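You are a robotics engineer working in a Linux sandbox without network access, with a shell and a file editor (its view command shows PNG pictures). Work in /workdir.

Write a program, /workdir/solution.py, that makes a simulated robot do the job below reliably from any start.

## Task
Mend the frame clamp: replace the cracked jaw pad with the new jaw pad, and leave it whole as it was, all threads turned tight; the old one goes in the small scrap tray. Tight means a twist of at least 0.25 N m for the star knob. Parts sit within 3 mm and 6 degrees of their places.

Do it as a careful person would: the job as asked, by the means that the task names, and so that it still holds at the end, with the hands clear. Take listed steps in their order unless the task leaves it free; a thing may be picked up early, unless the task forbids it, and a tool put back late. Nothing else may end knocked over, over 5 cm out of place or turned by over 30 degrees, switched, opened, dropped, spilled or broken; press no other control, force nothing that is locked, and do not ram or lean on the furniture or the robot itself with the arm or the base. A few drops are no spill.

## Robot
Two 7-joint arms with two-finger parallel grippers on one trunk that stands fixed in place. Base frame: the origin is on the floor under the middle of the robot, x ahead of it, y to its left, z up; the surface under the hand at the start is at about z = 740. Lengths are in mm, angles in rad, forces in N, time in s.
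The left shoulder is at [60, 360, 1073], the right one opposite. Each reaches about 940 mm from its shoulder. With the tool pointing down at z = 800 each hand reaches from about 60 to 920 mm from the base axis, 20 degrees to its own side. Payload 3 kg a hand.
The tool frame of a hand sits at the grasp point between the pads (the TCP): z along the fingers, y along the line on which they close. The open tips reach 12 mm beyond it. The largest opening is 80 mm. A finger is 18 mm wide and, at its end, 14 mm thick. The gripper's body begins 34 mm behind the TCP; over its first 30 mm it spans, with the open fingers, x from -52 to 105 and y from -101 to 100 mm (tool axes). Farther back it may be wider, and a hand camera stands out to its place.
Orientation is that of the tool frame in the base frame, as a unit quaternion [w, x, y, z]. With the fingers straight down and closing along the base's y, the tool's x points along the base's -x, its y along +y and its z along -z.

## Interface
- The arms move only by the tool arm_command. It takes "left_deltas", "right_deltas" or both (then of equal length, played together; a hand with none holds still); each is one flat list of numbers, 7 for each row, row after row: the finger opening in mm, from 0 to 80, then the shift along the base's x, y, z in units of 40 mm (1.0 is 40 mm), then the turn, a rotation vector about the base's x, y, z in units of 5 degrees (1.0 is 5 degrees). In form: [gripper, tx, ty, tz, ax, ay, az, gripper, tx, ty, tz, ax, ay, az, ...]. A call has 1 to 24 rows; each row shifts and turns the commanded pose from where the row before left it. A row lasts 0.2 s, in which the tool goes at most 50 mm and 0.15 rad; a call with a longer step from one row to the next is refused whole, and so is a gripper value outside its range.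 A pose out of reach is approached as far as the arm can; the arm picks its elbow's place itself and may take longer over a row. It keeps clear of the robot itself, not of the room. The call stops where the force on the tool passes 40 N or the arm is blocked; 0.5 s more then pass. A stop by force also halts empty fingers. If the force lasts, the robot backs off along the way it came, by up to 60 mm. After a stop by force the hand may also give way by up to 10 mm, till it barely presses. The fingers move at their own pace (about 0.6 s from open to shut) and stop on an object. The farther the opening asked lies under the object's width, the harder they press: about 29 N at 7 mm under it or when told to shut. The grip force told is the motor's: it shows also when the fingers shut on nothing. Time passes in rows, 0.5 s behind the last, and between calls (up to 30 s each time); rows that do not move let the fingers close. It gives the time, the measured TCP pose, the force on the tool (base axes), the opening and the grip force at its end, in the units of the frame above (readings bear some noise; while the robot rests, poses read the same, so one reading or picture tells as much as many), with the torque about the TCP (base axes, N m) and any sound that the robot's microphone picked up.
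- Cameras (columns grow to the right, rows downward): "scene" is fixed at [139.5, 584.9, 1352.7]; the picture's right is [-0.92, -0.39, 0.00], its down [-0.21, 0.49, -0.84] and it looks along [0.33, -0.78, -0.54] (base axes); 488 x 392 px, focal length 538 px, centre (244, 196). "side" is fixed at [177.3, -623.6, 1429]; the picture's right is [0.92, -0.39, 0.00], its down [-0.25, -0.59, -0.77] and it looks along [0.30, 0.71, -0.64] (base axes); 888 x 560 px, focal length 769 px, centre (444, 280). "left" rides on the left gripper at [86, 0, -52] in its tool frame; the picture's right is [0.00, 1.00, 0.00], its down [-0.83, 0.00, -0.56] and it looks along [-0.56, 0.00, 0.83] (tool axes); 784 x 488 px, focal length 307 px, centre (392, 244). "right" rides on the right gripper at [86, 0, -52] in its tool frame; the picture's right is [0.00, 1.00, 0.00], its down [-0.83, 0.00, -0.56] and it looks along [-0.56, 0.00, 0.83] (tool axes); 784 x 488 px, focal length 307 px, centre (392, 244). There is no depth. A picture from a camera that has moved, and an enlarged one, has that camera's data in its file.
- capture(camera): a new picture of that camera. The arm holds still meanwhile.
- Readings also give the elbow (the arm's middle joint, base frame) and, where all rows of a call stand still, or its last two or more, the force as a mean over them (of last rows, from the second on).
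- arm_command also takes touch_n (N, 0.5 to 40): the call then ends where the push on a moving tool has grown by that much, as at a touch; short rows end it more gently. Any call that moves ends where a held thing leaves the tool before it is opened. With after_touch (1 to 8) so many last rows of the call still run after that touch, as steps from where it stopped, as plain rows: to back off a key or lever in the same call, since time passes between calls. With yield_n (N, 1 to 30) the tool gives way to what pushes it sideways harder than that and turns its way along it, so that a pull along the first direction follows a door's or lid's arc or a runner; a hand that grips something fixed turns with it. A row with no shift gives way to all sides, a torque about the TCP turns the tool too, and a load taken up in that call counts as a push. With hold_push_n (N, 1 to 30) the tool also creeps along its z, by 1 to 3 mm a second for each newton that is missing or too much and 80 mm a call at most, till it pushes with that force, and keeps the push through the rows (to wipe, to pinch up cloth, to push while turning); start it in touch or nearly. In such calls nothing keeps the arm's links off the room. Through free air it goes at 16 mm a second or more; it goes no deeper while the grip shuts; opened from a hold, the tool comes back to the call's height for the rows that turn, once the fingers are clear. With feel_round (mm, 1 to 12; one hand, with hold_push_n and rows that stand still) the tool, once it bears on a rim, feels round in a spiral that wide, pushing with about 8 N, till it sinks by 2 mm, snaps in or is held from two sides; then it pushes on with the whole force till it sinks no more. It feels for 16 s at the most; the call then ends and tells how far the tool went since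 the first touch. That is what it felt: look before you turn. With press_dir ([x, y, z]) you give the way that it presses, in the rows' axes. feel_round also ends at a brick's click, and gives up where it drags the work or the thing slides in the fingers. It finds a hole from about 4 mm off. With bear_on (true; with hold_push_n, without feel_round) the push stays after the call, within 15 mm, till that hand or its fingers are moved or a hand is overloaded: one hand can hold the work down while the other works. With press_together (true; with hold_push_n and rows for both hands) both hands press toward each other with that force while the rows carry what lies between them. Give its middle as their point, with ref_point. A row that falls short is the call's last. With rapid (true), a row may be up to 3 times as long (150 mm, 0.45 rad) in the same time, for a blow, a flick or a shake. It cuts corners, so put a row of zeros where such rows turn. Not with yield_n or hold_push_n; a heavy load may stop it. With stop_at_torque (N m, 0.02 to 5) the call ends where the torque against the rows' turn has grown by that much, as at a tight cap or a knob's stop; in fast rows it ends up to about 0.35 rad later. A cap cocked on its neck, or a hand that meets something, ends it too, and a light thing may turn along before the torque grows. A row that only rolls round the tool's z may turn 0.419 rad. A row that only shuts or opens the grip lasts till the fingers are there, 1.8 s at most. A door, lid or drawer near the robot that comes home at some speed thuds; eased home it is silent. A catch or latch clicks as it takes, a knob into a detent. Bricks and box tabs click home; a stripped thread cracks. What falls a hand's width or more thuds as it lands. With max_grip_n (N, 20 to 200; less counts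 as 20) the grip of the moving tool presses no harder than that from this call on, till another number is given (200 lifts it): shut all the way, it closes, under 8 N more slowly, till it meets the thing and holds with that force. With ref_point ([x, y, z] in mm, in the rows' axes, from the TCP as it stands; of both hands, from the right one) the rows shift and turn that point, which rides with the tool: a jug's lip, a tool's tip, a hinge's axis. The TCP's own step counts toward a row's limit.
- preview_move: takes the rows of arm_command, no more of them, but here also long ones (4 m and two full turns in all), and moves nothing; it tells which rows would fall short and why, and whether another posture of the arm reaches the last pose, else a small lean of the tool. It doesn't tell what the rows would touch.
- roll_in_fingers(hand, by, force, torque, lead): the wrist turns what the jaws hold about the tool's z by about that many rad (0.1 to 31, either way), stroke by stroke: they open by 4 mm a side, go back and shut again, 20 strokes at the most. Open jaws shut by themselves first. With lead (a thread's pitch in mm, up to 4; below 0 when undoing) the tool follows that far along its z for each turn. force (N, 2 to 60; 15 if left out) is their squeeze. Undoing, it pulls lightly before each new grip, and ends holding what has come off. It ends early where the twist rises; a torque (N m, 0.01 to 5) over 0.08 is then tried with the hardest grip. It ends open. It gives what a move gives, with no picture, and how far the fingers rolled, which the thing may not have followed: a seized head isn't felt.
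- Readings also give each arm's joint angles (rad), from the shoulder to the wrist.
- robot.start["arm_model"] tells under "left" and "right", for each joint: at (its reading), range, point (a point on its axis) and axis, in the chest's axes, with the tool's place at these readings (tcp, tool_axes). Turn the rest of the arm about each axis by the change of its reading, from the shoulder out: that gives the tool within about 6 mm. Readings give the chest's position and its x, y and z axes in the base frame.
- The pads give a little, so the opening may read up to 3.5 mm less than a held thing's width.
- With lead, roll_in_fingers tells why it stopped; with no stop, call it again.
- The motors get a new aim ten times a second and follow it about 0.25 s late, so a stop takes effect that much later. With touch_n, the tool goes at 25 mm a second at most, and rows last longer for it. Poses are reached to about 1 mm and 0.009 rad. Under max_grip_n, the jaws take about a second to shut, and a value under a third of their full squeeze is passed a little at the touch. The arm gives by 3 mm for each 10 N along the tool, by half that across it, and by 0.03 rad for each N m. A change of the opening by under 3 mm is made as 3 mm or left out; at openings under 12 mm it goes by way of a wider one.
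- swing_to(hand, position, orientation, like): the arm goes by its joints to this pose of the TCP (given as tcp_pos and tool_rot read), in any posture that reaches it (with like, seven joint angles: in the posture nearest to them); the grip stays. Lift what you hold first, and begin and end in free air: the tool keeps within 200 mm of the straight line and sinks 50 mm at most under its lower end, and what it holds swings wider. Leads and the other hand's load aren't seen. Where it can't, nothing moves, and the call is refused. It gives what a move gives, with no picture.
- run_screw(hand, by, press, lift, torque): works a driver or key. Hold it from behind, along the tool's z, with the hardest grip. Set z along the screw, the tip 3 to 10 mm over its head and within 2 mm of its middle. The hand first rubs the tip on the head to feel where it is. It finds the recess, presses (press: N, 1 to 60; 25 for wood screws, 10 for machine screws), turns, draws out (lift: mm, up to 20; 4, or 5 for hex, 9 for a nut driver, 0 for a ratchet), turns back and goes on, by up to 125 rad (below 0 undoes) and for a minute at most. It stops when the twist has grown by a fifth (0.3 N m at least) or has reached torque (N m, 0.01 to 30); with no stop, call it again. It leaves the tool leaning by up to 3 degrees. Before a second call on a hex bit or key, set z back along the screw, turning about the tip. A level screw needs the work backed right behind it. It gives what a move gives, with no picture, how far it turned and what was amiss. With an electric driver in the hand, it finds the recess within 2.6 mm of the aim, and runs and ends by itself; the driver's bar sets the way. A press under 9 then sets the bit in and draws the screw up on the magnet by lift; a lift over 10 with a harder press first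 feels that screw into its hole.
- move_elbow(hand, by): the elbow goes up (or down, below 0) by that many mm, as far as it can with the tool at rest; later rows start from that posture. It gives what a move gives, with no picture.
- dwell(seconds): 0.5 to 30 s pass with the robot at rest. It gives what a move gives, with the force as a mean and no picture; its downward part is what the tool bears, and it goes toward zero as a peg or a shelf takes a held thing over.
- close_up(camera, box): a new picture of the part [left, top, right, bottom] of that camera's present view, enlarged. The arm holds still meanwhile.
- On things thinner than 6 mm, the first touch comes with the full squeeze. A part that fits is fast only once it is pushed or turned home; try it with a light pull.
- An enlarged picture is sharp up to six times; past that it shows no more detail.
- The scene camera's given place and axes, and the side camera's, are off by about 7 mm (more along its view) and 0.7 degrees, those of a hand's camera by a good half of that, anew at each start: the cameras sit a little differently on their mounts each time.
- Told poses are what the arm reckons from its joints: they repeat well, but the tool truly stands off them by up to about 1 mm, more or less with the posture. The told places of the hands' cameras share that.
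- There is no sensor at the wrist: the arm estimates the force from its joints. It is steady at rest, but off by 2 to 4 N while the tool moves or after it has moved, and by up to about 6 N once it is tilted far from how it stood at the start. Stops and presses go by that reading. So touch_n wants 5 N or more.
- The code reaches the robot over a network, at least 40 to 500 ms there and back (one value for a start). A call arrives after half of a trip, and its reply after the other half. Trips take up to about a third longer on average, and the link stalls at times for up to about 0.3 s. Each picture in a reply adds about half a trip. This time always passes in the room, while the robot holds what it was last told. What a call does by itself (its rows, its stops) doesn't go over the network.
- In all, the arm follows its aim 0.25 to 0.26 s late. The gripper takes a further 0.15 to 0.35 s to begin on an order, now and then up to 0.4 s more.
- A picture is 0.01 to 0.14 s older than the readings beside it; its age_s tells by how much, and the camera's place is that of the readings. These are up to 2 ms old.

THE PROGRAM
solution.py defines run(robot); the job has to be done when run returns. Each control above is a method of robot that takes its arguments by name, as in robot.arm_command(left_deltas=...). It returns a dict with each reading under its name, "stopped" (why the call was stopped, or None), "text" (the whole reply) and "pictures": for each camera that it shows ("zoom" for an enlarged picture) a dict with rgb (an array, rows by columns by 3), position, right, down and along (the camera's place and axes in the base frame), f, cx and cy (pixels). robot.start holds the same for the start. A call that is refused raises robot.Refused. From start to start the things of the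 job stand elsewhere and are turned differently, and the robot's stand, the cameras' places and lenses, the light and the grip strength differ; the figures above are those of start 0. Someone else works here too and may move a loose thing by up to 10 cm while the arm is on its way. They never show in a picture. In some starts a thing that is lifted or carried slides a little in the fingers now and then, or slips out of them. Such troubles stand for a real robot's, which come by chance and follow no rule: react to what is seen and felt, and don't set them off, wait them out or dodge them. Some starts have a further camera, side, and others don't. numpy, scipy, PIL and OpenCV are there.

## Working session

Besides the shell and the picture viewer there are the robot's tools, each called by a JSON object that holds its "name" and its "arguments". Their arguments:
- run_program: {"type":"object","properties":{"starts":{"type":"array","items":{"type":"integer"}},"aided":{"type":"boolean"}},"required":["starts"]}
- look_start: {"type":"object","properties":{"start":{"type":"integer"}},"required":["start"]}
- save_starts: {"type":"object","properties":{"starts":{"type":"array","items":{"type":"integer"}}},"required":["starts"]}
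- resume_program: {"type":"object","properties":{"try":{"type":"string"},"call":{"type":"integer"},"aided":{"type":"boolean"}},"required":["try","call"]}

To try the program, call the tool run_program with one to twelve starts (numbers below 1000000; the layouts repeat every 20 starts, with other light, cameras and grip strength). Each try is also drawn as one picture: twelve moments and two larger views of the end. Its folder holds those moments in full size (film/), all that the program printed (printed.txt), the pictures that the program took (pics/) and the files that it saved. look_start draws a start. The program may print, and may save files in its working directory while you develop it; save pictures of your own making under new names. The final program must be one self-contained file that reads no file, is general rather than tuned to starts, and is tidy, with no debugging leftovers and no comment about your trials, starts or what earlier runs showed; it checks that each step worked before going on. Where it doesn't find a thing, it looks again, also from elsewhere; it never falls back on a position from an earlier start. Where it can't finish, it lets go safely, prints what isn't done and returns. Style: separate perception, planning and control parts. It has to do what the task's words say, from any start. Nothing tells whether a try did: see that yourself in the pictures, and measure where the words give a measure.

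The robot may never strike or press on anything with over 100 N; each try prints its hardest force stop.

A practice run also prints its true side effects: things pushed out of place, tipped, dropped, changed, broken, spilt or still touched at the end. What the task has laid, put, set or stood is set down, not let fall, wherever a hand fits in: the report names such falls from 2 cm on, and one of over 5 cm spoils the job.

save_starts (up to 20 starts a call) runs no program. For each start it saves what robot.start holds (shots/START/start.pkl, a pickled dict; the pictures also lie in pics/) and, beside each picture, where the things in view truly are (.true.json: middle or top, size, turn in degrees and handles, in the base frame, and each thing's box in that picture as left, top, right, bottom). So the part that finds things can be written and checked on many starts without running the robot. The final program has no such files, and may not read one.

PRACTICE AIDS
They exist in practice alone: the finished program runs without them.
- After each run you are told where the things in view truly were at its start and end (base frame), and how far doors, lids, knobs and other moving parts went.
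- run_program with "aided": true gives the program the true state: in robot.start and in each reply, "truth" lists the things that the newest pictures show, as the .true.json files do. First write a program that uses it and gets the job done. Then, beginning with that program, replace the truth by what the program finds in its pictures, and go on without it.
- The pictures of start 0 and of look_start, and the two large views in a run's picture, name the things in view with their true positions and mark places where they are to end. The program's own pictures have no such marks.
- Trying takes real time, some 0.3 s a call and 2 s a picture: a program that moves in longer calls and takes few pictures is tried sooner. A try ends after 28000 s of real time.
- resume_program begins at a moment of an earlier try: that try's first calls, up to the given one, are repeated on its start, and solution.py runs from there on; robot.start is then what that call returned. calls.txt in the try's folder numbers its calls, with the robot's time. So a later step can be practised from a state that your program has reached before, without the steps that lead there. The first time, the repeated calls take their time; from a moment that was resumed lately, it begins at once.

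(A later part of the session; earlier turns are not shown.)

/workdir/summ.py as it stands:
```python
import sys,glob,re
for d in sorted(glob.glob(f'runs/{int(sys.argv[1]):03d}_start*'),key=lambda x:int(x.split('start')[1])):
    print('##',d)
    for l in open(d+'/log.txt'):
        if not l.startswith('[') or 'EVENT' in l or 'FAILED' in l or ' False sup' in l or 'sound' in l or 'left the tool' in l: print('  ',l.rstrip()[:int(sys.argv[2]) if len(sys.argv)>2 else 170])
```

{"name": "run_program", "arguments": {"starts": [22,23,24,26,28,29,30,31], "aided": true}}

```text
start 22: the program ran to its end; ended at 546 s after 308 calls; force stops 0; side effects: none; picture: runs/031_start22/film.png
truly, at the start (base frame, mm): new jaw pad middle [497.0, 148.0, 764.0], turned 159.0 degrees; clamp upper jaw middle [590.0, -67.0, 810.0], turned -90.0 degrees; thrust washer middle [590.0, -81.0, 822.0], turned -90.0 degrees; star knob middle [589.0, -81.0, 839.0], turned -90.0 degrees; cracked jaw pad middle [590.0, -30.0, 784.0], turned -90.0 degrees; clamp scrap top [620.0, -285.0, 753.0], turned -90.0 degrees; green crew t-shirt middle [744.0, 459.0, 797.0], its own corners (two of the hem, then the upper outer ends) [[652.0, 495.0, 746.0], [691.0, 465.0, 745.0], [636.0, 370.0, 754.0], [655.0, 430.0, 745.0]], the middle of its top edge [782.0, 454.0, 841.0], 11% lying open; small scrap tray middle [620.0, -285.0, 763.0], turned -90.0 degrees; shirt basket middle [740.0, 460.0, 762.0], turned 90.0 degrees; clamp lower jaw middle [590.0, -103.0, 792.0], turned -90.0 degrees; frame clamp kit board middle [545.0, -80.0, 751.0], turned -90.0 degrees
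truly, at the end (base frame, mm): new jaw pad middle [590.0, -28.0, 784.0], turned 90.0 degrees; clamp upper jaw middle [590.0, -65.0, 810.0], turned -90.0 degrees; thrust washer middle [590.0, -80.0, 822.0], turned -121.0 degrees; star knob middle [502.0, -103.0, 763.0], turned 39.0 degrees; cracked jaw pad middle [619.0, -284.0, 768.0], turned -30.0 degrees; clamp scrap top [620.0, -285.0, 753.0], turned -90.0 degrees; clamp lower jaw middle [590.0, -102.0, 792.0], turned -90.0 degrees; frame clamp kit board middle [545.0, -80.0, 751.0], turned -90.0 degrees; small scrap tray middle [620.0, -285.0, 763.0], turned -90.0 degrees; frame clamp leaflet middle [882.0, -111.0, 873.0], turned -87.0 degrees
Trying again: chaos.
Trying again: the left hand fell short of its aim.
Trying again: the left hand fell short of its aim.
Trying again: chaos.
Trying again: the left hand was stopped on its way.
Trying again: the left hand fell short of its aim.
Trying again: the left hand fell short of its aim.
Trying again: the left hand fell short of its aim.
Trying again: the left hand fell short of its aim.
Trying again: the left hand fell short of its aim.
Trying again: the left hand fell short of its aim.
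Trying again: the left hand fell short of its aim.
Trying again: the left hand fell short of its aim.
Trying again: the left hand fell short of its aim.
Trying again: the left hand fell short of its aim.
Trying again: the left hand fell short of its aim.
Stopping: the left hand fell short of its aim.
Not done: the star knob is not in its place; the star knob has not been tightened.

start 23: the program ran to its end; ended at 540 s after 255 calls; force stops 0; side effects: none; picture: runs/031_start23/film.png
truly, at the start (base frame, mm): new jaw pad middle [374.0, 173.0, 764.0], turned -135.0 degrees; clamp upper jaw middle [490.0, -17.0, 810.0], turned -90.0 degrees; thrust washer middle [490.0, -31.0, 822.0], turned -90.0 degrees; star knob middle [489.0, -31.0, 839.0], turned -90.0 degrees; cracked jaw pad middle [490.0, 20.0, 784.0], turned -90.0 degrees; clamp scrap top [520.0, -235.0, 753.0], turned -90.0 degrees; frame clamp leaflet middle [741.0, 18.0, 873.0], turned -93.0 degrees; small scrap tray middle [520.0, -235.0, 763.0], turned -90.0 degrees; clamp lower jaw middle [490.0, -53.0, 792.0], turned -90.0 degrees; green crew t-shirt middle [644.0, 509.0, 797.0], its own corners (two of the hem, then the upper outer ends) [[553.0, 545.0, 746.0], [592.0, 515.0, 745.0], [537.0, 420.0, 754.0], [555.0, 480.0, 745.0]], the middle of its top edge [682.0, 504.0, 841.0], 11% lying open; frame clamp kit board middle [445.0, -30.0, 751.0], turned -90.0 degrees
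truly, at the end (base frame, mm): new jaw pad middle [490.0, 20.0, 784.0], turned -90.0 degrees; clamp upper jaw middle [490.0, -17.0, 810.0], turned -89.0 degrees; thrust washer middle [457.0, -29.0, 763.0], turned -95.0 degrees; star knob middle [478.0, 107.0, 763.0], turned -108.0 degrees; cracked jaw pad middle [521.0, -233.0, 768.0], turned -135.0 degrees; clamp scrap top [520.0, -235.0, 753.0], turned -90.0 degrees; green crew t-shirt middle [644.0, 509.0, 797.0], its own corners (two of the hem, then the upper outer ends) [[553.0, 545.0, 746.0], [592.0, 515.0, 745.0], [537.0, 420.0, 754.0], [555.0, 480.0, 745.0]], the middle of its top edge [682.0, 504.0, 841.0], 11% lying open; shirt basket middle [640.0, 510.0, 762.0], turned 90.0 degrees; folded green t-shirt middle [674.0, -544.0, 769.0], turned -89.0 degrees; folded green t-shirt middle [691.0, -539.0, 749.0], turned -91.0 degrees; small scrap tray middle [520.0, -235.0, 763.0], turned -90.0 degrees
Trying again: chaos.
Trying again: chaos.
Stopping: no hand can take the thrust washer where it lies.
Not done: the thrust washer is not in its place; the star knob is not in its place; the star knob has not been tightened.

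start 24: the program ran to its end; ended at 600 s after 334 calls; force stops 0; side effects: none; picture: runs/031_start24/film.png
truly, at the start (base frame, mm): new jaw pad middle [475.0, 110.0, 764.0], turned 75.0 degrees; clamp upper jaw middle [540.0, 133.0, 810.0], turned -90.0 degrees; thrust washer middle [540.0, 119.0, 822.0], turned -90.0 degrees; star knob middle [539.0, 119.0, 839.0], turned -90.0 degrees; cracked jaw pad middle [540.0, 170.0, 784.0], turned -90.0 degrees; clamp scrap top [570.0, -85.0, 753.0], turned -90.0 degrees; clamp lower jaw middle [540.0, 97.0, 792.0], turned -90.0 degrees; small scrap tray middle [570.0, -85.0, 763.0], turned -90.0 degrees; frame clamp kit board middle [495.0, 120.0, 751.0], turned -90.0 degrees; frame clamp leaflet middle [813.0, 39.0, 873.0], turned -91.0 degrees
truly, at the end (base frame, mm): new jaw pad middle [541.0, 170.0, 784.0], turned 90.0 degrees; clamp upper jaw middle [540.0, 133.0, 810.0], turned -90.0 degrees; thrust washer middle [539.0, 118.0, 822.0], turned -89.0 degrees; star knob middle [540.0, 120.0, 839.0], turned 178.0 degrees; cracked jaw pad middle [571.0, -83.0, 768.0], turned -135.0 degrees; clamp scrap top [570.0, -85.0, 753.0], turned -90.0 degrees; green crew t-shirt middle [694.0, 659.0, 797.0], its own corners (two of the hem, then the upper outer ends) [[603.0, 695.0, 746.0], [642.0, 665.0, 745.0], [587.0, 570.0, 754.0], [605.0, 630.0, 745.0]], the middle of its top edge [732.0, 654.0, 841.0], 11% lying open
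Trying again: chaos.
Trying again: chaos.
The clamp is mended and the cracked pad is in the scrap tray.

start 26: the program ran to its end; ended at 716 s after 368 calls; force stops 0; side effects: none; picture: runs/031_start26/film.png
truly, at the start (base frame, mm): new jaw pad middle [492.0, 177.0, 764.0], turned -52.0 degrees; clamp upper jaw middle [490.0, -67.0, 810.0], turned -90.0 degrees; thrust washer middle [490.0, -81.0, 822.0], turned -90.0 degrees; star knob middle [489.0, -81.0, 839.0], turned -90.0 degrees; cracked jaw pad middle [490.0, -30.0, 784.0], turned -90.0 degrees; clamp scrap top [520.0, -285.0, 753.0], turned -90.0 degrees; small scrap tray middle [520.0, -285.0, 763.0], turned -90.0 degrees; clamp lower jaw middle [490.0, -103.0, 792.0], turned -90.0 degrees; frame clamp kit board middle [445.0, -80.0, 751.0], turned -90.0 degrees; green crew t-shirt middle [644.0, 459.0, 797.0], its own corners (two of the hem, then the upper outer ends) [[552.0, 495.0, 746.0], [591.0, 465.0, 745.0], [536.0, 370.0, 754.0], [555.0, 430.0, 745.0]], the middle of its top edge [682.0, 454.0, 841.0], 11% lying open; frame clamp leaflet middle [770.0, -31.0, 873.0], turned -88.0 degrees; shirt basket middle [640.0, 460.0, 762.0], turned 90.0 degrees
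truly, at the end (base frame, mm): new jaw pad middle [490.0, -29.0, 784.0], turned -91.0 degrees; clamp upper jaw middle [490.0, -66.0, 810.0], turned -91.0 degrees; thrust washer middle [489.0, -81.0, 822.0], turned -146.0 degrees; star knob middle [491.0, -80.0, 839.0], turned 122.0 degrees; cracked jaw pad middle [518.0, -285.0, 768.0], turned -134.0 degrees; clamp scrap top [520.0, -285.0, 753.0], turned -90.0 degrees; green crew t-shirt middle [644.0, 459.0, 797.0], its own corners (two of the hem, then the upper outer ends) [[552.0, 495.0, 746.0], [591.0, 465.0, 745.0], [536.0, 370.0, 754.0], [555.0, 430.0, 745.0]], the middle of its top edge [682.0, 454.0, 841.0], 11% lying open; small scrap tray middle [520.0, -285.0, 763.0], turned -90.0 degrees; shirt basket middle [640.0, 460.0, 762.0], turned 90.0 degrees; folded green t-shirt middle [674.0, -594.0, 769.0], turned -89.0 degrees; folded green t-shirt middle [691.0, -589.0, 749.0], turned -91.0 degrees
Trying again: chaos.
Trying again: chaos.
Trying again: the left hand was stopped on its way.
The clamp is mended and the cracked pad is in the scrap tray.

start 28: the program ran to its end; ended at 395 s after 217 calls; force stops 0; side effects: none; picture: runs/031_start28/film.png
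truly, at the start (base frame, mm): new jaw pad middle [484.0, 210.0, 764.0], turned -127.0 degrees; clamp upper jaw middle [490.0, 83.0, 810.0], turned -90.0 degrees; thrust washer middle [490.0, 69.0, 822.0], turned -90.0 degrees; star knob middle [488.0, 69.0, 839.0], turned -90.0 degrees; cracked jaw pad middle [490.0, 120.0, 784.0], turned -90.0 degrees; clamp scrap top [520.0, -135.0, 753.0], turned -90.0 degrees; small scrap tray middle [520.0, -135.0, 763.0], turned -90.0 degrees; frame clamp leaflet middle [771.0, -7.0, 873.0], turned -101.0 degrees; clamp lower jaw middle [490.0, 47.0, 792.0], turned -90.0 degrees; frame clamp kit board middle [445.0, 70.0, 751.0], turned -90.0 degrees
truly, at the end (base frame, mm): new jaw pad middle [490.0, 120.0, 784.0], turned -90.0 degrees; clamp upper jaw middle [490.0, 83.0, 810.0], turned -89.0 degrees; thrust washer middle [405.0, 49.0, 752.0], turned -169.0 degrees; star knob middle [400.0, 88.0, 763.0], turned -33.0 degrees; cracked jaw pad middle [522.0, -134.0, 768.0], turned -135.0 degrees; clamp scrap top [520.0, -135.0, 753.0], turned -90.0 degrees; green crew t-shirt middle [644.0, 609.0, 797.0], its own corners (two of the hem, then the upper outer ends) [[552.0, 645.0, 746.0], [591.0, 615.0, 745.0], [536.0, 520.0, 754.0], [555.0, 580.0, 745.0]], the middle of its top edge [682.0, 604.0, 841.0], 11% lying open; folded green t-shirt middle [674.0, -444.0, 769.0], turned -89.0 degrees; shirt basket middle [640.0, 610.0, 762.0], turned 90.0 degrees; folded green t-shirt middle [691.0, -439.0, 749.0], turned -91.0 degrees
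Trying again: chaos.
Trying again: chaos.
Stopping: no hand can take the thrust washer where it lies.
Not done: the thrust washer is not in its place; the star knob is not in its place; the star knob has not been tightened.

start 29: the program ran to its end; ended at 837 s after 269 calls; force stops 1, the hardest at 40 N; side effects: none; picture: runs/031_start29/film.png
truly, at the start (base frame, mm): new jaw pad middle [393.0, 138.0, 764.0], turned -170.0 degrees; clamp upper jaw middle [490.0, 83.0, 810.0], turned -90.0 degrees; thrust washer middle [490.0, 69.0, 822.0], turned -90.0 degrees; star knob middle [488.0, 69.0, 839.0], turned -90.0 degrees; cracked jaw pad middle [490.0, 120.0, 784.0], turned -90.0 degrees; clamp scrap top [520.0, -135.0, 753.0], turned -90.0 degrees; small scrap tray middle [520.0, -135.0, 763.0], turned -90.0 degrees; clamp lower jaw middle [490.0, 47.0, 792.0], turned -90.0 degrees; frame clamp kit board middle [445.0, 70.0, 751.0], turned -90.0 degrees; green crew t-shirt middle [644.0, 609.0, 797.0], its own corners (two of the hem, then the upper outer ends) [[552.0, 645.0, 746.0], [591.0, 615.0, 745.0], [536.0, 520.0, 754.0], [555.0, 580.0, 745.0]], the middle of its top edge [682.0, 604.0, 841.0], 11% lying open; frame clamp leaflet middle [785.0, 106.0, 873.0], turned -92.0 degrees
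truly, at the end (base frame, mm): new jaw pad middle [393.0, 138.0, 764.0], turned -170.0 degrees; clamp upper jaw middle [575.0, 52.0, 771.0], turned -122.0 degrees; thrust washer middle [421.0, -32.0, 752.0], turned -90.0 degrees; star knob middle [400.0, 48.0, 763.0], turned -34.0 degrees; cracked jaw pad middle [491.0, 121.0, 784.0], turned -90.0 degrees; clamp scrap top [520.0, -135.0, 753.0], turned -90.0 degrees; green crew t-shirt middle [644.0, 609.0, 797.0], its own corners (two of the hem, then the upper outer ends) [[552.0, 645.0, 746.0], [591.0, 615.0, 745.0], [536.0, 520.0, 754.0], [555.0, 580.0, 745.0]], the middle of its top edge [682.0, 604.0, 841.0], 11% lying open; folded green t-shirt middle [674.0, -444.0, 769.0], turned -89.0 degrees; shirt basket middle [640.0, 610.0, 762.0], turned 90.0 degrees; folded green t-shirt middle [691.0, -439.0, 749.0], turned -91.0 degrees
Trying again: chaos.
Stopping: no hand can take the cracked jaw pad where it lies.
Not done: the cracked jaw pad is not in the scrap tray; the new jaw pad is not in its place; the upper jaw is not in its place; the thrust washer is not in its place; the star knob is not in its place; the star knob has not been tightened.

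start 30: the program ran to its end; ended at 818 s after 396 calls; force stops 0; side effects: none; picture: runs/031_start30/film.png
truly, at the start (base frame, mm): new jaw pad middle [567.0, -7.0, 764.0], turned -36.0 degrees; clamp upper jaw middle [640.0, 33.0, 810.0], turned -90.0 degrees; thrust washer middle [640.0, 19.0, 822.0], turned -90.0 degrees; star knob middle [639.0, 19.0, 839.0], turned -90.0 degrees; cracked jaw pad middle [640.0, 70.0, 784.0], turned -90.0 degrees; clamp scrap top [670.0, -185.0, 753.0], turned -90.0 degrees; small scrap tray middle [670.0, -185.0, 763.0], turned -90.0 degrees; clamp lower jaw middle [640.0, -3.0, 792.0], turned -90.0 degrees; frame clamp kit board middle [595.0, 20.0, 751.0], turned -90.0 degrees; frame clamp leaflet middle [932.0, 24.0, 873.0], turned -89.0 degrees; green crew t-shirt middle [794.0, 559.0, 797.0], its own corners (two of the hem, then the upper outer ends) [[703.0, 595.0, 746.0], [742.0, 565.0, 745.0], [687.0, 470.0, 754.0], [705.0, 530.0, 745.0]], the middle of its top edge [832.0, 554.0, 841.0], 11% lying open; shirt basket middle [790.0, 560.0, 762.0], turned 90.0 degrees
truly, at the end (base frame, mm): new jaw pad middle [640.0, 69.0, 784.0], turned 90.0 degrees; clamp upper jaw middle [640.0, 32.0, 810.0], turned -91.0 degrees; thrust washer middle [640.0, 18.0, 822.0], turned -90.0 degrees; star knob middle [640.0, 17.0, 839.0], turned -8.0 degrees; cracked jaw pad middle [669.0, -184.0, 768.0], turned -44.0 degrees; clamp scrap top [670.0, -185.0, 753.0], turned -90.0 degrees
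Trying again: chaos.
Trying again: chaos.
The clamp is mended and the cracked pad is in the scrap tray.

start 31: the program ran to its end; ended at 640 s after 340 calls; force stops 0; side effects: none; picture: runs/031_start31/film.png
truly, at the start (base frame, mm): new jaw pad middle [511.0, 212.0, 764.0], turned 77.0 degrees; clamp upper jaw middle [590.0, 133.0, 810.0], turned -90.0 degrees; thrust washer middle [590.0, 119.0, 822.0], turned -90.0 degrees; star knob middle [588.0, 119.0, 839.0], turned -90.0 degrees; cracked jaw pad middle [590.0, 170.0, 784.0], turned -90.0 degrees; clamp scrap top [620.0, -85.0, 753.0], turned -90.0 degrees; small scrap tray middle [620.0, -85.0, 763.0], turned -90.0 degrees; clamp lower jaw middle [590.0, 97.0, 792.0], turned -90.0 degrees; frame clamp kit board middle [545.0, 120.0, 751.0], turned -90.0 degrees; frame clamp leaflet middle [857.0, 135.0, 873.0], turned -86.0 degrees; folded green t-shirt middle [774.0, -394.0, 769.0], turned -89.0 degrees; folded green t-shirt middle [791.0, -389.0, 749.0], turned -91.0 degrees
truly, at the end (base frame, mm): new jaw pad middle [591.0, 171.0, 784.0], turned 90.0 degrees; clamp upper jaw middle [591.0, 133.0, 810.0], turned -92.0 degrees; thrust washer middle [590.0, 119.0, 822.0], turned -91.0 degrees; star knob middle [591.0, 119.0, 839.0], turned 42.0 degrees; cracked jaw pad middle [622.0, -84.0, 768.0], turned -44.0 degrees; clamp scrap top [620.0, -85.0, 753.0], turned -90.0 degrees
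Trying again: the left hand fell short of its aim.
Trying again: the left hand fell short of its aim.
Trying again: chaos.
The clamp is mended and the cracked pad is in the scrap tray.
```

```bash
cd /workdir && cat > sm.sh <<'EOF'
python3 summ.py $1 215 | grep -v "chaos plan\|Trying again: chaos\|EVENT lost\|Not done\|The clamp is\|no grip" | sed 's/EVENT //; s/true-est/d/; s/examine \(.*\) at \[[^]]*\]/exa \1/; s/ cpu.*//; s/  */ /g' | uniq | cut -c1-${2:-150}
EOF
chmod +x sm.sh; ./sm.sh 31 | awk '/^##/{p=($2~/start(22|23|28|29|31)/)} p' | head -75
```

```text
## runs/031_start22
 [143] chaos drop star knob at [568.19 29.74 918.72] tilt 45
 [146] landed star knob [493.0, 62.0, 765.0] t175 yaw -144.0
 Trying again: the left hand fell short of its aim.
 [163] v23-26 exa star knob True [491.39 65.35 764.08] yaw 90.1 lean 174.8 | d [ 1.61 -3.35 0.92] yaw -144.0 tilt 175
 [304] chaos drop thrust washer at [ 532.12 -130.87 897.85] tilt 0
 [308] landed thrust washer [532.0, -131.0, 752.0] t0 yaw -90.0
 [324] v52-55 exa thrust washer True [ 532.45 -129.94 750.93] yaw 126.0 lean 179.7 | d [-0.45 -1.06 1.07] yaw -90.0 tilt 0
 [324] drag left [ 536.67 -129.95 768.54] tilt 20 way [-60.1 60.1 0. ]
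 [347] thrust washer [532.0, -131.0, 752.0] t0 -> [474.0, -74.0, 752.0] t0 yaw -90.0
 [365] v57-60 exa thrust washer True [473.03 -72.13 751.16] yaw 1.1 lean 179.7 | d [-0.03 -0.87 0.84] yaw -89.0 tilt 0
 Trying again: the left hand was stopped on its way.
 Trying again: the left hand fell short of its aim.
 Stopping: the left hand fell short of its aim.
## runs/031_start23
 [174] chaos drop thrust washer at [480.17 -46.09 912.15] tilt 32
 [178] landed thrust washer [453.0, -33.0, 764.0] t90 yaw -65.0
 [193] v27-30 exa thrust washer True [452.92 -32.7 763.36] yaw -53.1 lean 89.5 | d [ 0.08 -0.3 0.64] yaw -65.0 tilt 90
 [213] chaos drop upper jaw at [475.96 -20.16 876.44] tilt 1
 [213] thrust washer [453.0, -33.0, 764.0] t90 -> [457.0, -29.0, 764.0] t116 yaw -94.0
 [217] landed clamp upper jaw [411.0, -51.0, 767.0] t152 yaw -53.0
 [233] v34-37 exa upper jaw True [411.35 -52.34 766.72] yaw 127.4 lean 152.8 | d [-0.35 1.34 0.28] yaw -53.0 tilt 152
 [309] drag left [426.38 -46.96 796.94] tilt 0 way [-112.58 65. 0. ]
 [315] clamp upper jaw [411.0, -51.0, 767.0] t153 -> [412.0, -51.0, 762.0] t169 yaw -56.0
 [337] v48-51 exa upper jaw True [412.22 -50.85 762.51] yaw 124.4 lean 169.2 | d [-0.22 -0.15 -0.51] yaw -56.0 tilt 169
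 [483] drag left [449.71 -32.38 792.67] tilt 48 way [-82.1 22. 0. ]
 [521] v68-71 exa thrust washer True [457.29 -28.43 764. ] yaw 27.5 lean 63.4 | d [-0.29 -0.57 -1. ] yaw -95.0 tilt 116
 Stopping: no hand can take the thrust washer where it lies.
## runs/031_start28
 [178] chaos drop thrust washer at [451.5 12.99 911.93] tilt 60
 [182] landed thrust washer [405.0, 49.0, 752.0] t180 yaw -169.0
 [197] v27-30 exa thrust washer True [406.28 48.58 751.3 ] yaw 3.3 lean 179.5 | d [-1.28 0.42 0.7 ] yaw -169.0 tilt 180
 [264] chaos drop new jaw pad at [486.78 177.88 859.09] tilt 0
 [267] landed new jaw pad [492.0, 180.0, 772.0] t31 yaw -116.0
 [285] v42-45 exa new jaw pad True [493.13 179.77 772.26] yaw -116.2 lean 30.4 | d [-1.13 0.23 -0.26] yaw -116.0 tilt 31
 Stopping: no hand can take the thrust washer where it lies.
## runs/031_start29
 [201] chaos drop upper jaw at [488.87 122.88 913.34] tilt 30
 [205] landed clamp upper jaw [575.0, 52.0, 771.0] t90 yaw -122.0
 [221] v31-34 exa upper jaw False None
 [267] v35-38 exa upper jaw False None
 [317] v40-43 exa upper jaw False None
 [365] v44-47 exa upper jaw False None
 [416] v49-52 exa upper jaw False None
 [463] v53-56 exa upper jaw True [492.42 83.81 765.81] yaw -89.6 lean 143.4 | d [ 82.58 -31.81 5.19] yaw -122.0 tilt 90
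 [463] drag left [490.62 120.54 811.89] tilt 0 way [ 33.65 125.57 0. ]
 [519] v58-61 exa cracked jaw pad True [491.72 119.57 785.65] yaw 90.2 lean 0.2 | d [-0.72 -0.57 -1.65] yaw -90.0 tilt 0
 [519] drag left [491.67 119.58 813.01] tilt 0 way [ 33.65 125.57 0. ]
 [575] v63-66 exa cracked jaw pad True [491.87 119.46 786.06] yaw -89.9 lean 0.3 | d [-0.87 -0.46 -2.06] yaw -90.0 tilt 0
 [575] drag left [491.8 119.45 813.42] tilt 0 way [ 33.65 125.57 0. ]
 [631] v68-71 exa cracked jaw pad True [492.13 121.02 785.57] yaw -89.8 lean 0.4 | d [-1.13 -0.02 -1.57] yaw -90.0 tilt 0
 [631] drag left [492.06 120.94 812.93] tilt 0 way [ 33.65 125.57 0. ]
 [688] v73-76 exa cracked jaw pad True [491.75 121.21 785.54] yaw -89.6 lean 0.3 | d [-0.75 -0.21 -1.54] yaw -90.0 tilt 0
 [688] drag left [491.8 121.18 812.9 ] tilt 0 way [ 33.65 125.57 0. ]
 [743] v78-81 exa cracked jaw pad True [491.88 121.03 785.09] yaw -89.6 lean 0.3 | d [-0.88 -0.03 -1.09] yaw -90.0 tilt 0
 [743] drag left [491.83 120.98 812.45] tilt 0 way [ 33.65 125.57 0. ]
 [799] v83-86 exa cracked jaw pad True [491.89 120.91 785.27] yaw -89.8 lean 0.3 | d [-0.89 0.09 -1.27] yaw -90.0 tilt 0
 [799] drag left [491.85 120.84 812.63] tilt 0 way [ 33.65 125.57 0. ]
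 Stopping: no hand can take the cracked jaw pad where it lies.
## runs/031_start31
 Trying again: the left hand fell short of its aim.
 [220] slide cracked jaw pad [ 0.59 0.01 -1.53] [ 0.06 15.46 0.17]
 [242] chaos drop new jaw pad at [571.84 178.5 893.72] tilt 37
 [245] landed new jaw pad [596.0, 222.0, 785.0] t82 yaw 90.0
 [261] v39-42 exa new jaw pad True [595.62 221.9 784.88] yaw 89.1 lean 82.0 | d [0.38 0.1 0.12] yaw 90.0 tilt 82
 [328] v47-50 exa new jaw pad True [439.04 249.67 770.42] yaw -155.4 lean 90.1 | d [-0.04 0.33 0.58] yaw 159.0 tilt 90
 [397] v55-58 exa new jaw pad True [419.65 235.85 763.79] yaw 90.1 lean 0.2 | d [0.35 0.15 0.21] yaw 90.0 tilt 0
```

```bash
cd /workdir && wc -l src/*.py && ls runs | tail -20 && cat sm.sh && grep -n "fell short" runs/031_start31/log.txt runs/031_start22/log.txt | head -20
```

```text
  128 src/a_geom.py
  104 src/b_models.py
  136 src/c_parts.py
  306 src/d_percep.py
  394 src/e_scene.py
  346 src/f_plan.py
  104 src/g_control.py
  657 src/h_job.py
 2175 total
026_start8
027_start20
027_start21
027_start22
027_start23
027_start24
027_start25
027_start26
027_start27
028_start24
029_start24
030_start24
031_start22
031_start23
031_start24
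031_start26
031_start28
031_start29
031_start30
031_start31
python3 summ.py $1 215 | grep -v "chaos plan\|Trying again: chaos\|EVENT lost\|Not done\|The clamp is\|no grip" | sed 's/EVENT //; s/true-est/d/; s/examine \(.*\) at \[[^]]*\]/exa \1/; s/ cpu.*//; s/  */ /g' | uniq | cut -c1-${2:-150}
runs/031_start31/log.txt:68:Trying again: the left hand fell short of its aim.
runs/031_start31/log.txt:72:Trying again: the left hand fell short of its aim.
runs/031_start22/log.txt:32:Trying again: the left hand fell short of its aim.
runs/031_start22/log.txt:35:Trying again: the left hand fell short of its aim.
runs/031_start22/log.txt:188:Trying again: the left hand fell short of its aim.
runs/031_start22/log.txt:192:Trying again: the left hand fell short of its aim.
runs/031_start22/log.txt:196:Trying again: the left hand fell short of its aim.
runs/031_start22/log.txt:200:Trying again: the left hand fell short of its aim.
runs/031_start22/log.txt:204:Trying again: the left hand fell short of its aim.
runs/031_start22/log.txt:208:Trying again: the left hand fell short of its aim.
runs/031_start22/log.txt:212:Trying again: the left hand fell short of its aim.
runs/031_start22/log.txt:216:Trying again: the left hand fell short of its aim.
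runs/031_start22/log.txt:220:Trying again: the left hand fell short of its aim.
runs/031_start22/log.txt:224:Trying again: the left hand fell short of its aim.
runs/031_start22/log.txt:228:Trying again: the left hand fell short of its aim.
runs/031_start22/log.txt:232:Stopping: the left hand fell short of its aim.
```

```bash
cd /workdir && cat src/g_control.py
```

```text
# =============================================================== control

TOUCH = 7.0


class Mishap(Exception):
    """A step did not go as planned; it can be tried again after a new look."""


class Hand:
    """One arm with its gripper and camera.

    Poses are those of the tool as the camera's told place implies them.
    `aim` is the pose last asked for, from which the next row starts, and
    `order` is the opening that the rows ask for.
    """

    def __init__(self, robot, side):
        self.robot, self.side = robot, side
        self.reach = Reach(side)
        self.camera, self.calibrated = Camera(), False
        self.offset, self.looks = np.zeros(3), 0
        self.read(robot.start)
        self.aim, self.doubt = self.pose.copy(), 1.0
        self.order = min(self.opening, 80.0)

    def call(self, control, **arguments):
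        try:
            return getattr(self.robot, control)(**arguments)
        except self.robot.Refused as refusal:
            raise Mishap(f"the robot refused {control} ({refusal})") from refusal

    def read(self, reply):
        w, x, y, z = reply[f"{self.side}_tool_rot"]
        self.pose = shift(*(np.array(reply[f"{self.side}_tcp_pos"]) - self.offset))
        self.pose[:3, :3] = Rotation.from_quat([x, y, z, w]).as_matrix()
        self.force = np.array(reply[f"{self.side}_force"])
        self.torque = np.array(reply[f"{self.side}_torque"])
        self.opening = reply[f"{self.side}_grip_width"]

    def follow(self, poses, **stops):
        """Runs the tool through poses, one row each. Tells whether it got to the end."""
        for first in range(0, len(poses), 24):
            path, rows = [self.aim, *poses[first:first + 24]], []
            for before, after in zip(path, path[1:]):
                rows += [min(self.order, 80.0), *((after - before)[:3, 3] / 40),
                         *(np.degrees(rotation_vector(after @ inverse(before))) / 5)]
            deltas = {f"{self.side}_deltas": [float(value) for value in rows]}
            reply = self.call("arm_command", **deltas, **stops)
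            self.read(reply)
            self.aim = path[-1].copy()
            if reply["stopped"]:
                self.aim, self.doubt = self.pose.copy(), 0.3
                return False
        return True

    def move(self, *waypoints, step=45.0, **stops):
        """Goes straight from each waypoint to the next. Tells whether it got to the end."""
        corners = [self.aim, *waypoints]
        return self.follow([pose for start, end in zip(corners, corners[1:])
                            for pose in self.reach.between(start, end, step)], **stops)

    def go(self, *waypoints, step=45.0):
        """Moves through free air, and learns from the arrival where the rows start from."""
        if not self.move(*waypoints, step=step):
            raise Mishap(f"the {self.side} hand was stopped on its way")
        error = self.pose[:3, 3] - self.aim[:3, 3]
        if np.linalg.norm(error) > 4 or twist_between(self.pose, self.aim) > 3:
            self.aim, self.doubt = self.pose.copy(), 0.3
            raise Mishap(f"the {self.side} hand fell short of its aim")
        self.doubt += 0.01
        gain = self.doubt / (self.doubt + 0.11)
        twist = rotation_vector(inverse(self.aim) @ self.pose)
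        self.aim = shift(*gain * error) @ self.aim @ rotation(gain * twist)
        self.doubt *= 1 - gain

    def lower(self, tool, slow_from, beyond=6.0):
        """Feels its way down to a pose and a little past it. Gives how far above it it ended."""
        near = backed_off(tool, min(slow_from, self.aim[2, 3] - tool[2, 3]))
        self.follow(self.reach.between(self.aim, near, 5.0)
                    + self.reach.between(near, shift(z=-beyond) @ tool, 1.8), touch_n=TOUCH)
        return self.pose[2, 3] - tool[2, 3]

    def set_fingers(self, opening):
        self.order = float(np.clip(opening, 0, 80))
        self.follow([self.aim])

    def look(self, points=None, margin=12.0):
        """Takes a picture, enlarged to these points of the base frame if any are given."""
        if points is None:
            picture = self.call("capture", camera=self.side)["pictures"][self.side]
        else:
            eye = self.pose @ MOUNT @ self.camera.correction
            box = frame_box(apply(inverse(eye), points), margin)
            picture = self.call("close_up", camera=self.side, box=box)["pictures"]["zoom"]
        view = View(picture, self.camera, self.opening)
        self.looks += 1
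        change = (self.pose[:3, 3] - view.tool[:3, 3]) / min(self.looks, 12)
        self.offset += change
        self.aim = shift(*-change) @ self.aim
        self.pose = shift(*-change) @ self.pose
        return view
```

```bash
cd /workdir && cat src/h_job.py | sed -n 1,340p
```

```text
# =============================================================== the job

HOVER = 65.0
SLIDE_ROOM = 28.0
HIGH = 1090.0
LOOKOUTS = [(0, 0), (70, 130), (70, -130), (-110, 160), (-110, -150)]
SEATING_TORQUE, FINAL_TORQUE = 0.45, 0.55
FEEL_PATTERN = [(0, 0), (0, 0), (1.2, 0), (-1.2, 0), (0, 1.2), (0, -1.2), (2.4, 0), (-2.4, 0)]
MAX_STEPS, MAX_MISHAPS, MAX_STROKES, MAX_DRAGS = 90, 16, 20, 6


class Stuck(Exception):
    """The job can't be finished."""


class Job:
    """Deals with one part after another, each time going by what was last seen."""

    def __init__(self, robot):
        self.hands = [Hand(robot, side) for side in ("left", "right")]
        self.hand = self.hands[0]
        self.scene = Scene()
        self.held = self.pinch = self.taken_as = self.hold_error = None
        self.failed_grips, self.drags = [], 0
        self.has_bearings = self.must_regrip = self.tight = self.reviewed = False

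    def run(self):
        mishaps = 0
        for _ in range(MAX_STEPS):
            try:
                if not self.has_bearings:
                    self.get_bearings()
                elif not self.step():
                    return
            except Mishap as mishap:
                mishaps += 1
                if mishaps > MAX_MISHAPS:
                    raise Stuck(str(mishap)) from mishap
                print(f"Trying again: {mishap}.")
                self.recover()
        raise Stuck("it took too many steps")

    def step(self):
        """Does what the state of the bench calls for next. Tells whether there was anything."""
        scene = self.scene
        missing = [part for part in (*scene.parts, scene.tray) if part.pose is None]
        errand = next_errand(scene)
        if self.held is not None:
            self.put(*errand)
        elif missing:
            self.search(missing[0])
        elif errand is not None and errand[0] is scene.knob and scene.is_fitted(scene.knob):
            self.unscrew()
        elif errand is not None:
            self.take(*errand)
        elif not self.tight:
            self.tighten()
        elif not self.reviewed:
            self.review()
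        else:
            return False
        return True

    def recover(self):
        """Gets the hand free and up, so that the next step can start afresh."""
        hand = self.hand
        if self.held is not None and not self.is_holding():
            self.forget_load()
        if self.held is None:
            hand.set_fingers(max(hand.order, hand.opening + 10))
        if hand.aim[2, 3] < self.scene.level + 160:
            hand.move(backed_off(hand.aim, 40), step=10)

    # ---- getting about

    def other(self, hand):
        return self.hands[hand is self.hands[0]]

    def stow(self, hand):
        hand.go(at_height(hand.aim, max(hand.aim[2, 3], HIGH)),
                shift(400, 500 * hand.reach.sign, HIGH) @ DOWN)

    def use(self, hand):
        if hand is not self.hand:
            self.stow(self.hand)
            self.hand = hand
        if not hand.calibrated:
            self.go_high(self.overview())
            self.calibrate()
            self.scene.learn_wood(hand.look())

    def overview(self, forward=0.0, sideways=0.0):
        """A high pose from which the camera looks nearly straight down on the board."""
        base = self.scene.base.pose
        x, y = (580.0, 20.0) if base is None else base[:2, 3] + (20, 0)
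        tool = shift(x + forward, y + sideways, HIGH) @ turn("y", 28) @ DOWN
        return self.hand.reach.drawn_in(tool)

    def go_high(self, tool):
        hand = self.hand
        height = max(hand.aim[2, 3], HIGH)
        hand.go(at_height(hand.aim, height), at_height(tool, height), tool)

    def travel(self, tool):
        hand = self.hand
        points = hand_underside(max(hand.order, hand.opening), hand.opening)
        if self.held is not None:
            load = self.held.points[::3]
            points = np.concatenate([points, load, load + (0, 0, TIP - load[:, 2].min())])
        hand.go(*Relief(self.scene).route(hand.reach, hand.aim, tool, points))

    # ---- finding things

    def calibrate(self):
        hand = self.hand
        for openings in ((70, 24), (60, 34), (50, 16)):
            gauges = []
            for opening in openings:
                hand.set_fingers(opening)
                gauges.append(hand.look(apply(hand.pose, finger_marks(opening).points), 18))
            hand.set_fingers(80)
            if calibrate_on_fingers(gauges) > SURE_SUPPORT:
                hand.calibrated = True
                return gauges
        raise Mishap(f"the {hand.side} camera does not show its fingers clearly")

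    def get_bearings(self):
        """Calibrates the working hand's camera, measures the clamp and maps the board."""
        hand, scene = self.hand, self.scene
        self.stow(self.other(hand))
        self.go_high(self.overview())
        gauges = self.calibrate()
        for forward, sideways in LOOKOUTS:
            scene.base.pose = None
            self.go_high(self.overview(forward, sideways))
            if not scene.spot_clamp(hand.look()):
                continue
            self.go_high(self.overview())
            wide, views = hand.look(), []
            target = apply(scene.base.pose, (10, 0, 56))
            corners = apply(scene.base.pose, lattice([-50, 78], [-25, 25], [10, 104]))
            for angle in (80, 0, -80):
                tool = viewpoint(target, 200, hand.reach.easy_yaw(target) + angle)
                (hand.go if views else self.go_high)(hand.reach.drawn_in(tool))
                views.append(hand.look(corners, 10))
            if scene.measure_clamp(views, gauges):
                scene.learn_wood(wide)
                self.has_bearings = scene.map_board(wide)
            if self.has_bearings:
                return
        raise Stuck("the clamp was not found")

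    def look_closer(self, part, place):
        """An enlarged view of where a part may be, on the board or on top of something."""
        return self.hand.look(place + np.outer([0, 50], UP), 0.7 * part.shape.size.max() + 15)

    def look_round(self, part, place):
        """Views of a place from above and from three sides."""
        hand, relief, points = self.hand, Relief(self.scene), hand_underside(80, 80)
        views = [self.look_closer(part, place)]
        target = np.append(place[:2], self.scene.level + 50)
        for angle in (100, 0, -100):
            tool = hand.reach.drawn_in(viewpoint(target, 220, hand.reach.easy_yaw(target) + angle))
            self.travel(relief.raised(tool, points))
            views.append(self.look_closer(part, place))
        return views

    def look_for(self, part):
        """Looks for a part from where the hand is. One that was disturbed may lie any way up."""
        scene, lookout = self.scene, self.hand.aim
        for place in scene.likely_places(self.hand.look(), part)[:2]:
            if part is scene.tray or part.last_place is None:
                if scene.recognise(self.look_closer(part, place), part, place):
                    return True
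            if part is not scene.tray:
                if scene.examine(self.look_round(part, place), part, place):
                    return True
                self.go_high(lookout)
        return False

    def search(self, part):
        self.use(self.hands[0])
        self.hand.order = 80.0
        for forward, sideways in LOOKOUTS:
            self.go_high(self.overview(forward, sideways))
            if self.look_for(part):
                return
        raise Stuck(f"the {part.name} was not found")

    def inspect(self, part, slack=FLAT_SLACK):
        """Looks at a part from where the hand is. Tells whether it is where it should be."""
        scene = self.scene
        if scene.on_clamp(part):
            view = self.hand.look(np.concatenate([part.points, scene.clamp_corners()]), 6)
            scene.refit_clamp(view)
        else:
            view = self.hand.look(part.points, 20)
        return scene.confirm(view, part, slack)

    # ---- taking

    def cheapest(self, plan_for):
        """The hand that has the best plan, and that plan; both are None if neither has one."""
        def cost(option):
            hand, plan = option
            return plan.cost + 4 * self.hands.index(hand) + 1.5 * (hand is not self.hand)

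        options = [(hand, plan_for(hand)) for hand in self.hands]
        return min((option for option in options if option[1] is not None),
                   key=cost, default=(None, None))

    def choose_grip(self, part, kind):
        """The hand and grip that bring a part farthest toward its goal."""
        def best(carry_on):
            return self.cheapest(lambda hand: plan_take(
                part, carry_on(hand), hand.aim, hand.reach, relief, self.failed_grips))

        relief = Relief(self.scene, part)
        for goals in goal_choices(self.scene, part, part.pose, kind, relief):
            hand, grip = best(lambda hand: partial(plan_put, goals, hand.reach, relief))
            if grip is not None:
                return hand, grip
        return best(lambda hand: partial(plan_handover, part, hand.reach, self.other(hand).reach))

    def draw_out(self, part):
        """Draws a part that no hand can take away from what hems it in."""
        relief = Relief(self.scene, part)
        hand, drag = self.cheapest(lambda hand: plan_drag(part, hand.reach, relief))
        self.drags += 1
        if drag is None or self.drags > MAX_DRAGS:
            raise Stuck(f"no hand can take the {part.name} where it lies")
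        self.use(hand)
        hand.order = 0.0
        self.travel(shift(z=HOVER) @ drag.tool)
        part.lose(part.middle + drag.way)
        if abs(hand.lower(drag.tool, slow_from=6)) < 4:
            pressing = shift(z=-1.5) @ hand.aim
            hand.move(pressing)
            hand.move(shift(*drag.way) @ pressing, step=5, touch_n=14)
        hand.move(shift(z=HOVER) @ hand.aim, step=15)

    def take(self, part, kind):
        hand, grip = self.choose_grip(part, kind)
        if grip is None:
            if not part.fell:
                self.draw_out(part)
            part.fell = False
            return
        if part.tilt > 110 and kind != "tray" and not self.other(hand).calibrated:
            self.use(self.other(hand))
        for _ in range(3):
            self.use(hand)
            hand.order = grip.opening
            self.travel(backed_off(grip.tool, HOVER))
            if not self.inspect(part):
                self.failed_grips.append(grip.tool)
                return
            hand, grip = self.choose_grip(part, kind)
            if grip is None:
                return
            above = backed_off(grip.tool, HOVER)
            if hand is self.hand and gap_xy(above, hand.aim) < 12 and twist_between(above, hand.aim) < 25:
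                break
        else:
            raise Mishap(f"the {part.name} keeps moving")
        lead_in = part.design.lead_in if self.scene.on_clamp(part) else 0.0
        self.reach_for(part, grip)
        self.grasp(part, grip.pinch)
        self.lift(lead_in)

    def lift(self, lead_in):
        """Lifts the held part gently, so far that it is clear even if it slides in the fingers."""
        hand = self.hand
        if not hand.move(shift(z=lead_in + SLIDE_ROOM) @ hand.aim, step=5, touch_n=15):
            raise Mishap(f"the {self.held.name} did not come up freely")

    def reach_for(self, part, grip):
        hand = self.hand
        hand.order = grip.opening
        hand.go(backed_off(grip.tool, HOVER))
        if hand.lower(grip.tool, slow_from=4, beyond=0) > 2.5:
            self.failed_grips.append(grip.tool)
            part.lose(part.middle)
            raise Mishap(f"the fingers met something on their way to the {part.name}")

    def give_up_grip(self, part, pinch):
        hand = self.hand
        self.failed_grips.append(hand.aim)
        part.lose(hand.pose[:3, 3])
        hand.set_fingers(max(pinch.width, hand.opening) + 12)
        raise Mishap(f"the fingers did not get the {part.name} as they should")

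    def shut_on(self, part, pinch):
        self.hand.set_fingers(pinch.width - 10)
        if not max(pinch.width - 4, 3) < self.hand.opening < pinch.width + 3:
            self.give_up_grip(part, pinch)

    def grasp(self, part, pinch):
        self.shut_on(part, pinch)
        if not self.measure_hold(part, pinch, part.pose):
            self.held = None
            self.give_up_grip(part, pinch)

    def measure_hold(self, part, pinch, pose):
        """Notes that the fingers have shut on a part at this pose. Tells whether it is seen so."""
        view = self.hand.look(apply(pose, part.shape.points), 10)
        part.pose, part.in_hand = centred(inverse(view.tool) @ pose, pinch), True
        seen = fit_held(view, part, pinch, may_have_slid=False)
        self.held, self.pinch, self.taken_as = part, pinch, pose
        self.hold_error, self.must_regrip = np.zeros(3), seen is None
        if seen is not None:
            self.hold_error = sight_error(view, part, seen)
            part.pose = shift(*-self.hold_error) @ seen
        return seen is not None

    # ---- holding

    def is_holding(self):
        return self.hand.opening > max(self.pinch.width - 6, 3.0)

    def forget_load(self):
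        self.held.lose(self.hand.pose[:3, 3])
        self.held.fell, self.held = True, None

    def check_hold(self, also=()):
        """Measures anew how the held part sits. Gives the view, which shows other points too."""
        hand, part = self.hand, self.held
        if not self.is_holding():
            raise Mishap(f"the {part.name} slipped out")
        view = hand.look(np.concatenate([apply(hand.pose, part.points), *also]), 10)
        seen = fit_held(view, part, self.pinch, may_have_slid=True)
        if seen is None:
            self.must_regrip = True
        else:
            part.pose = shift(*-self.hold_error) @ seen
        return view

    def plan_passing(self, part):
        giver, taker = self.hand, self.other(self.hand)
        if not taker.calibrated:
```

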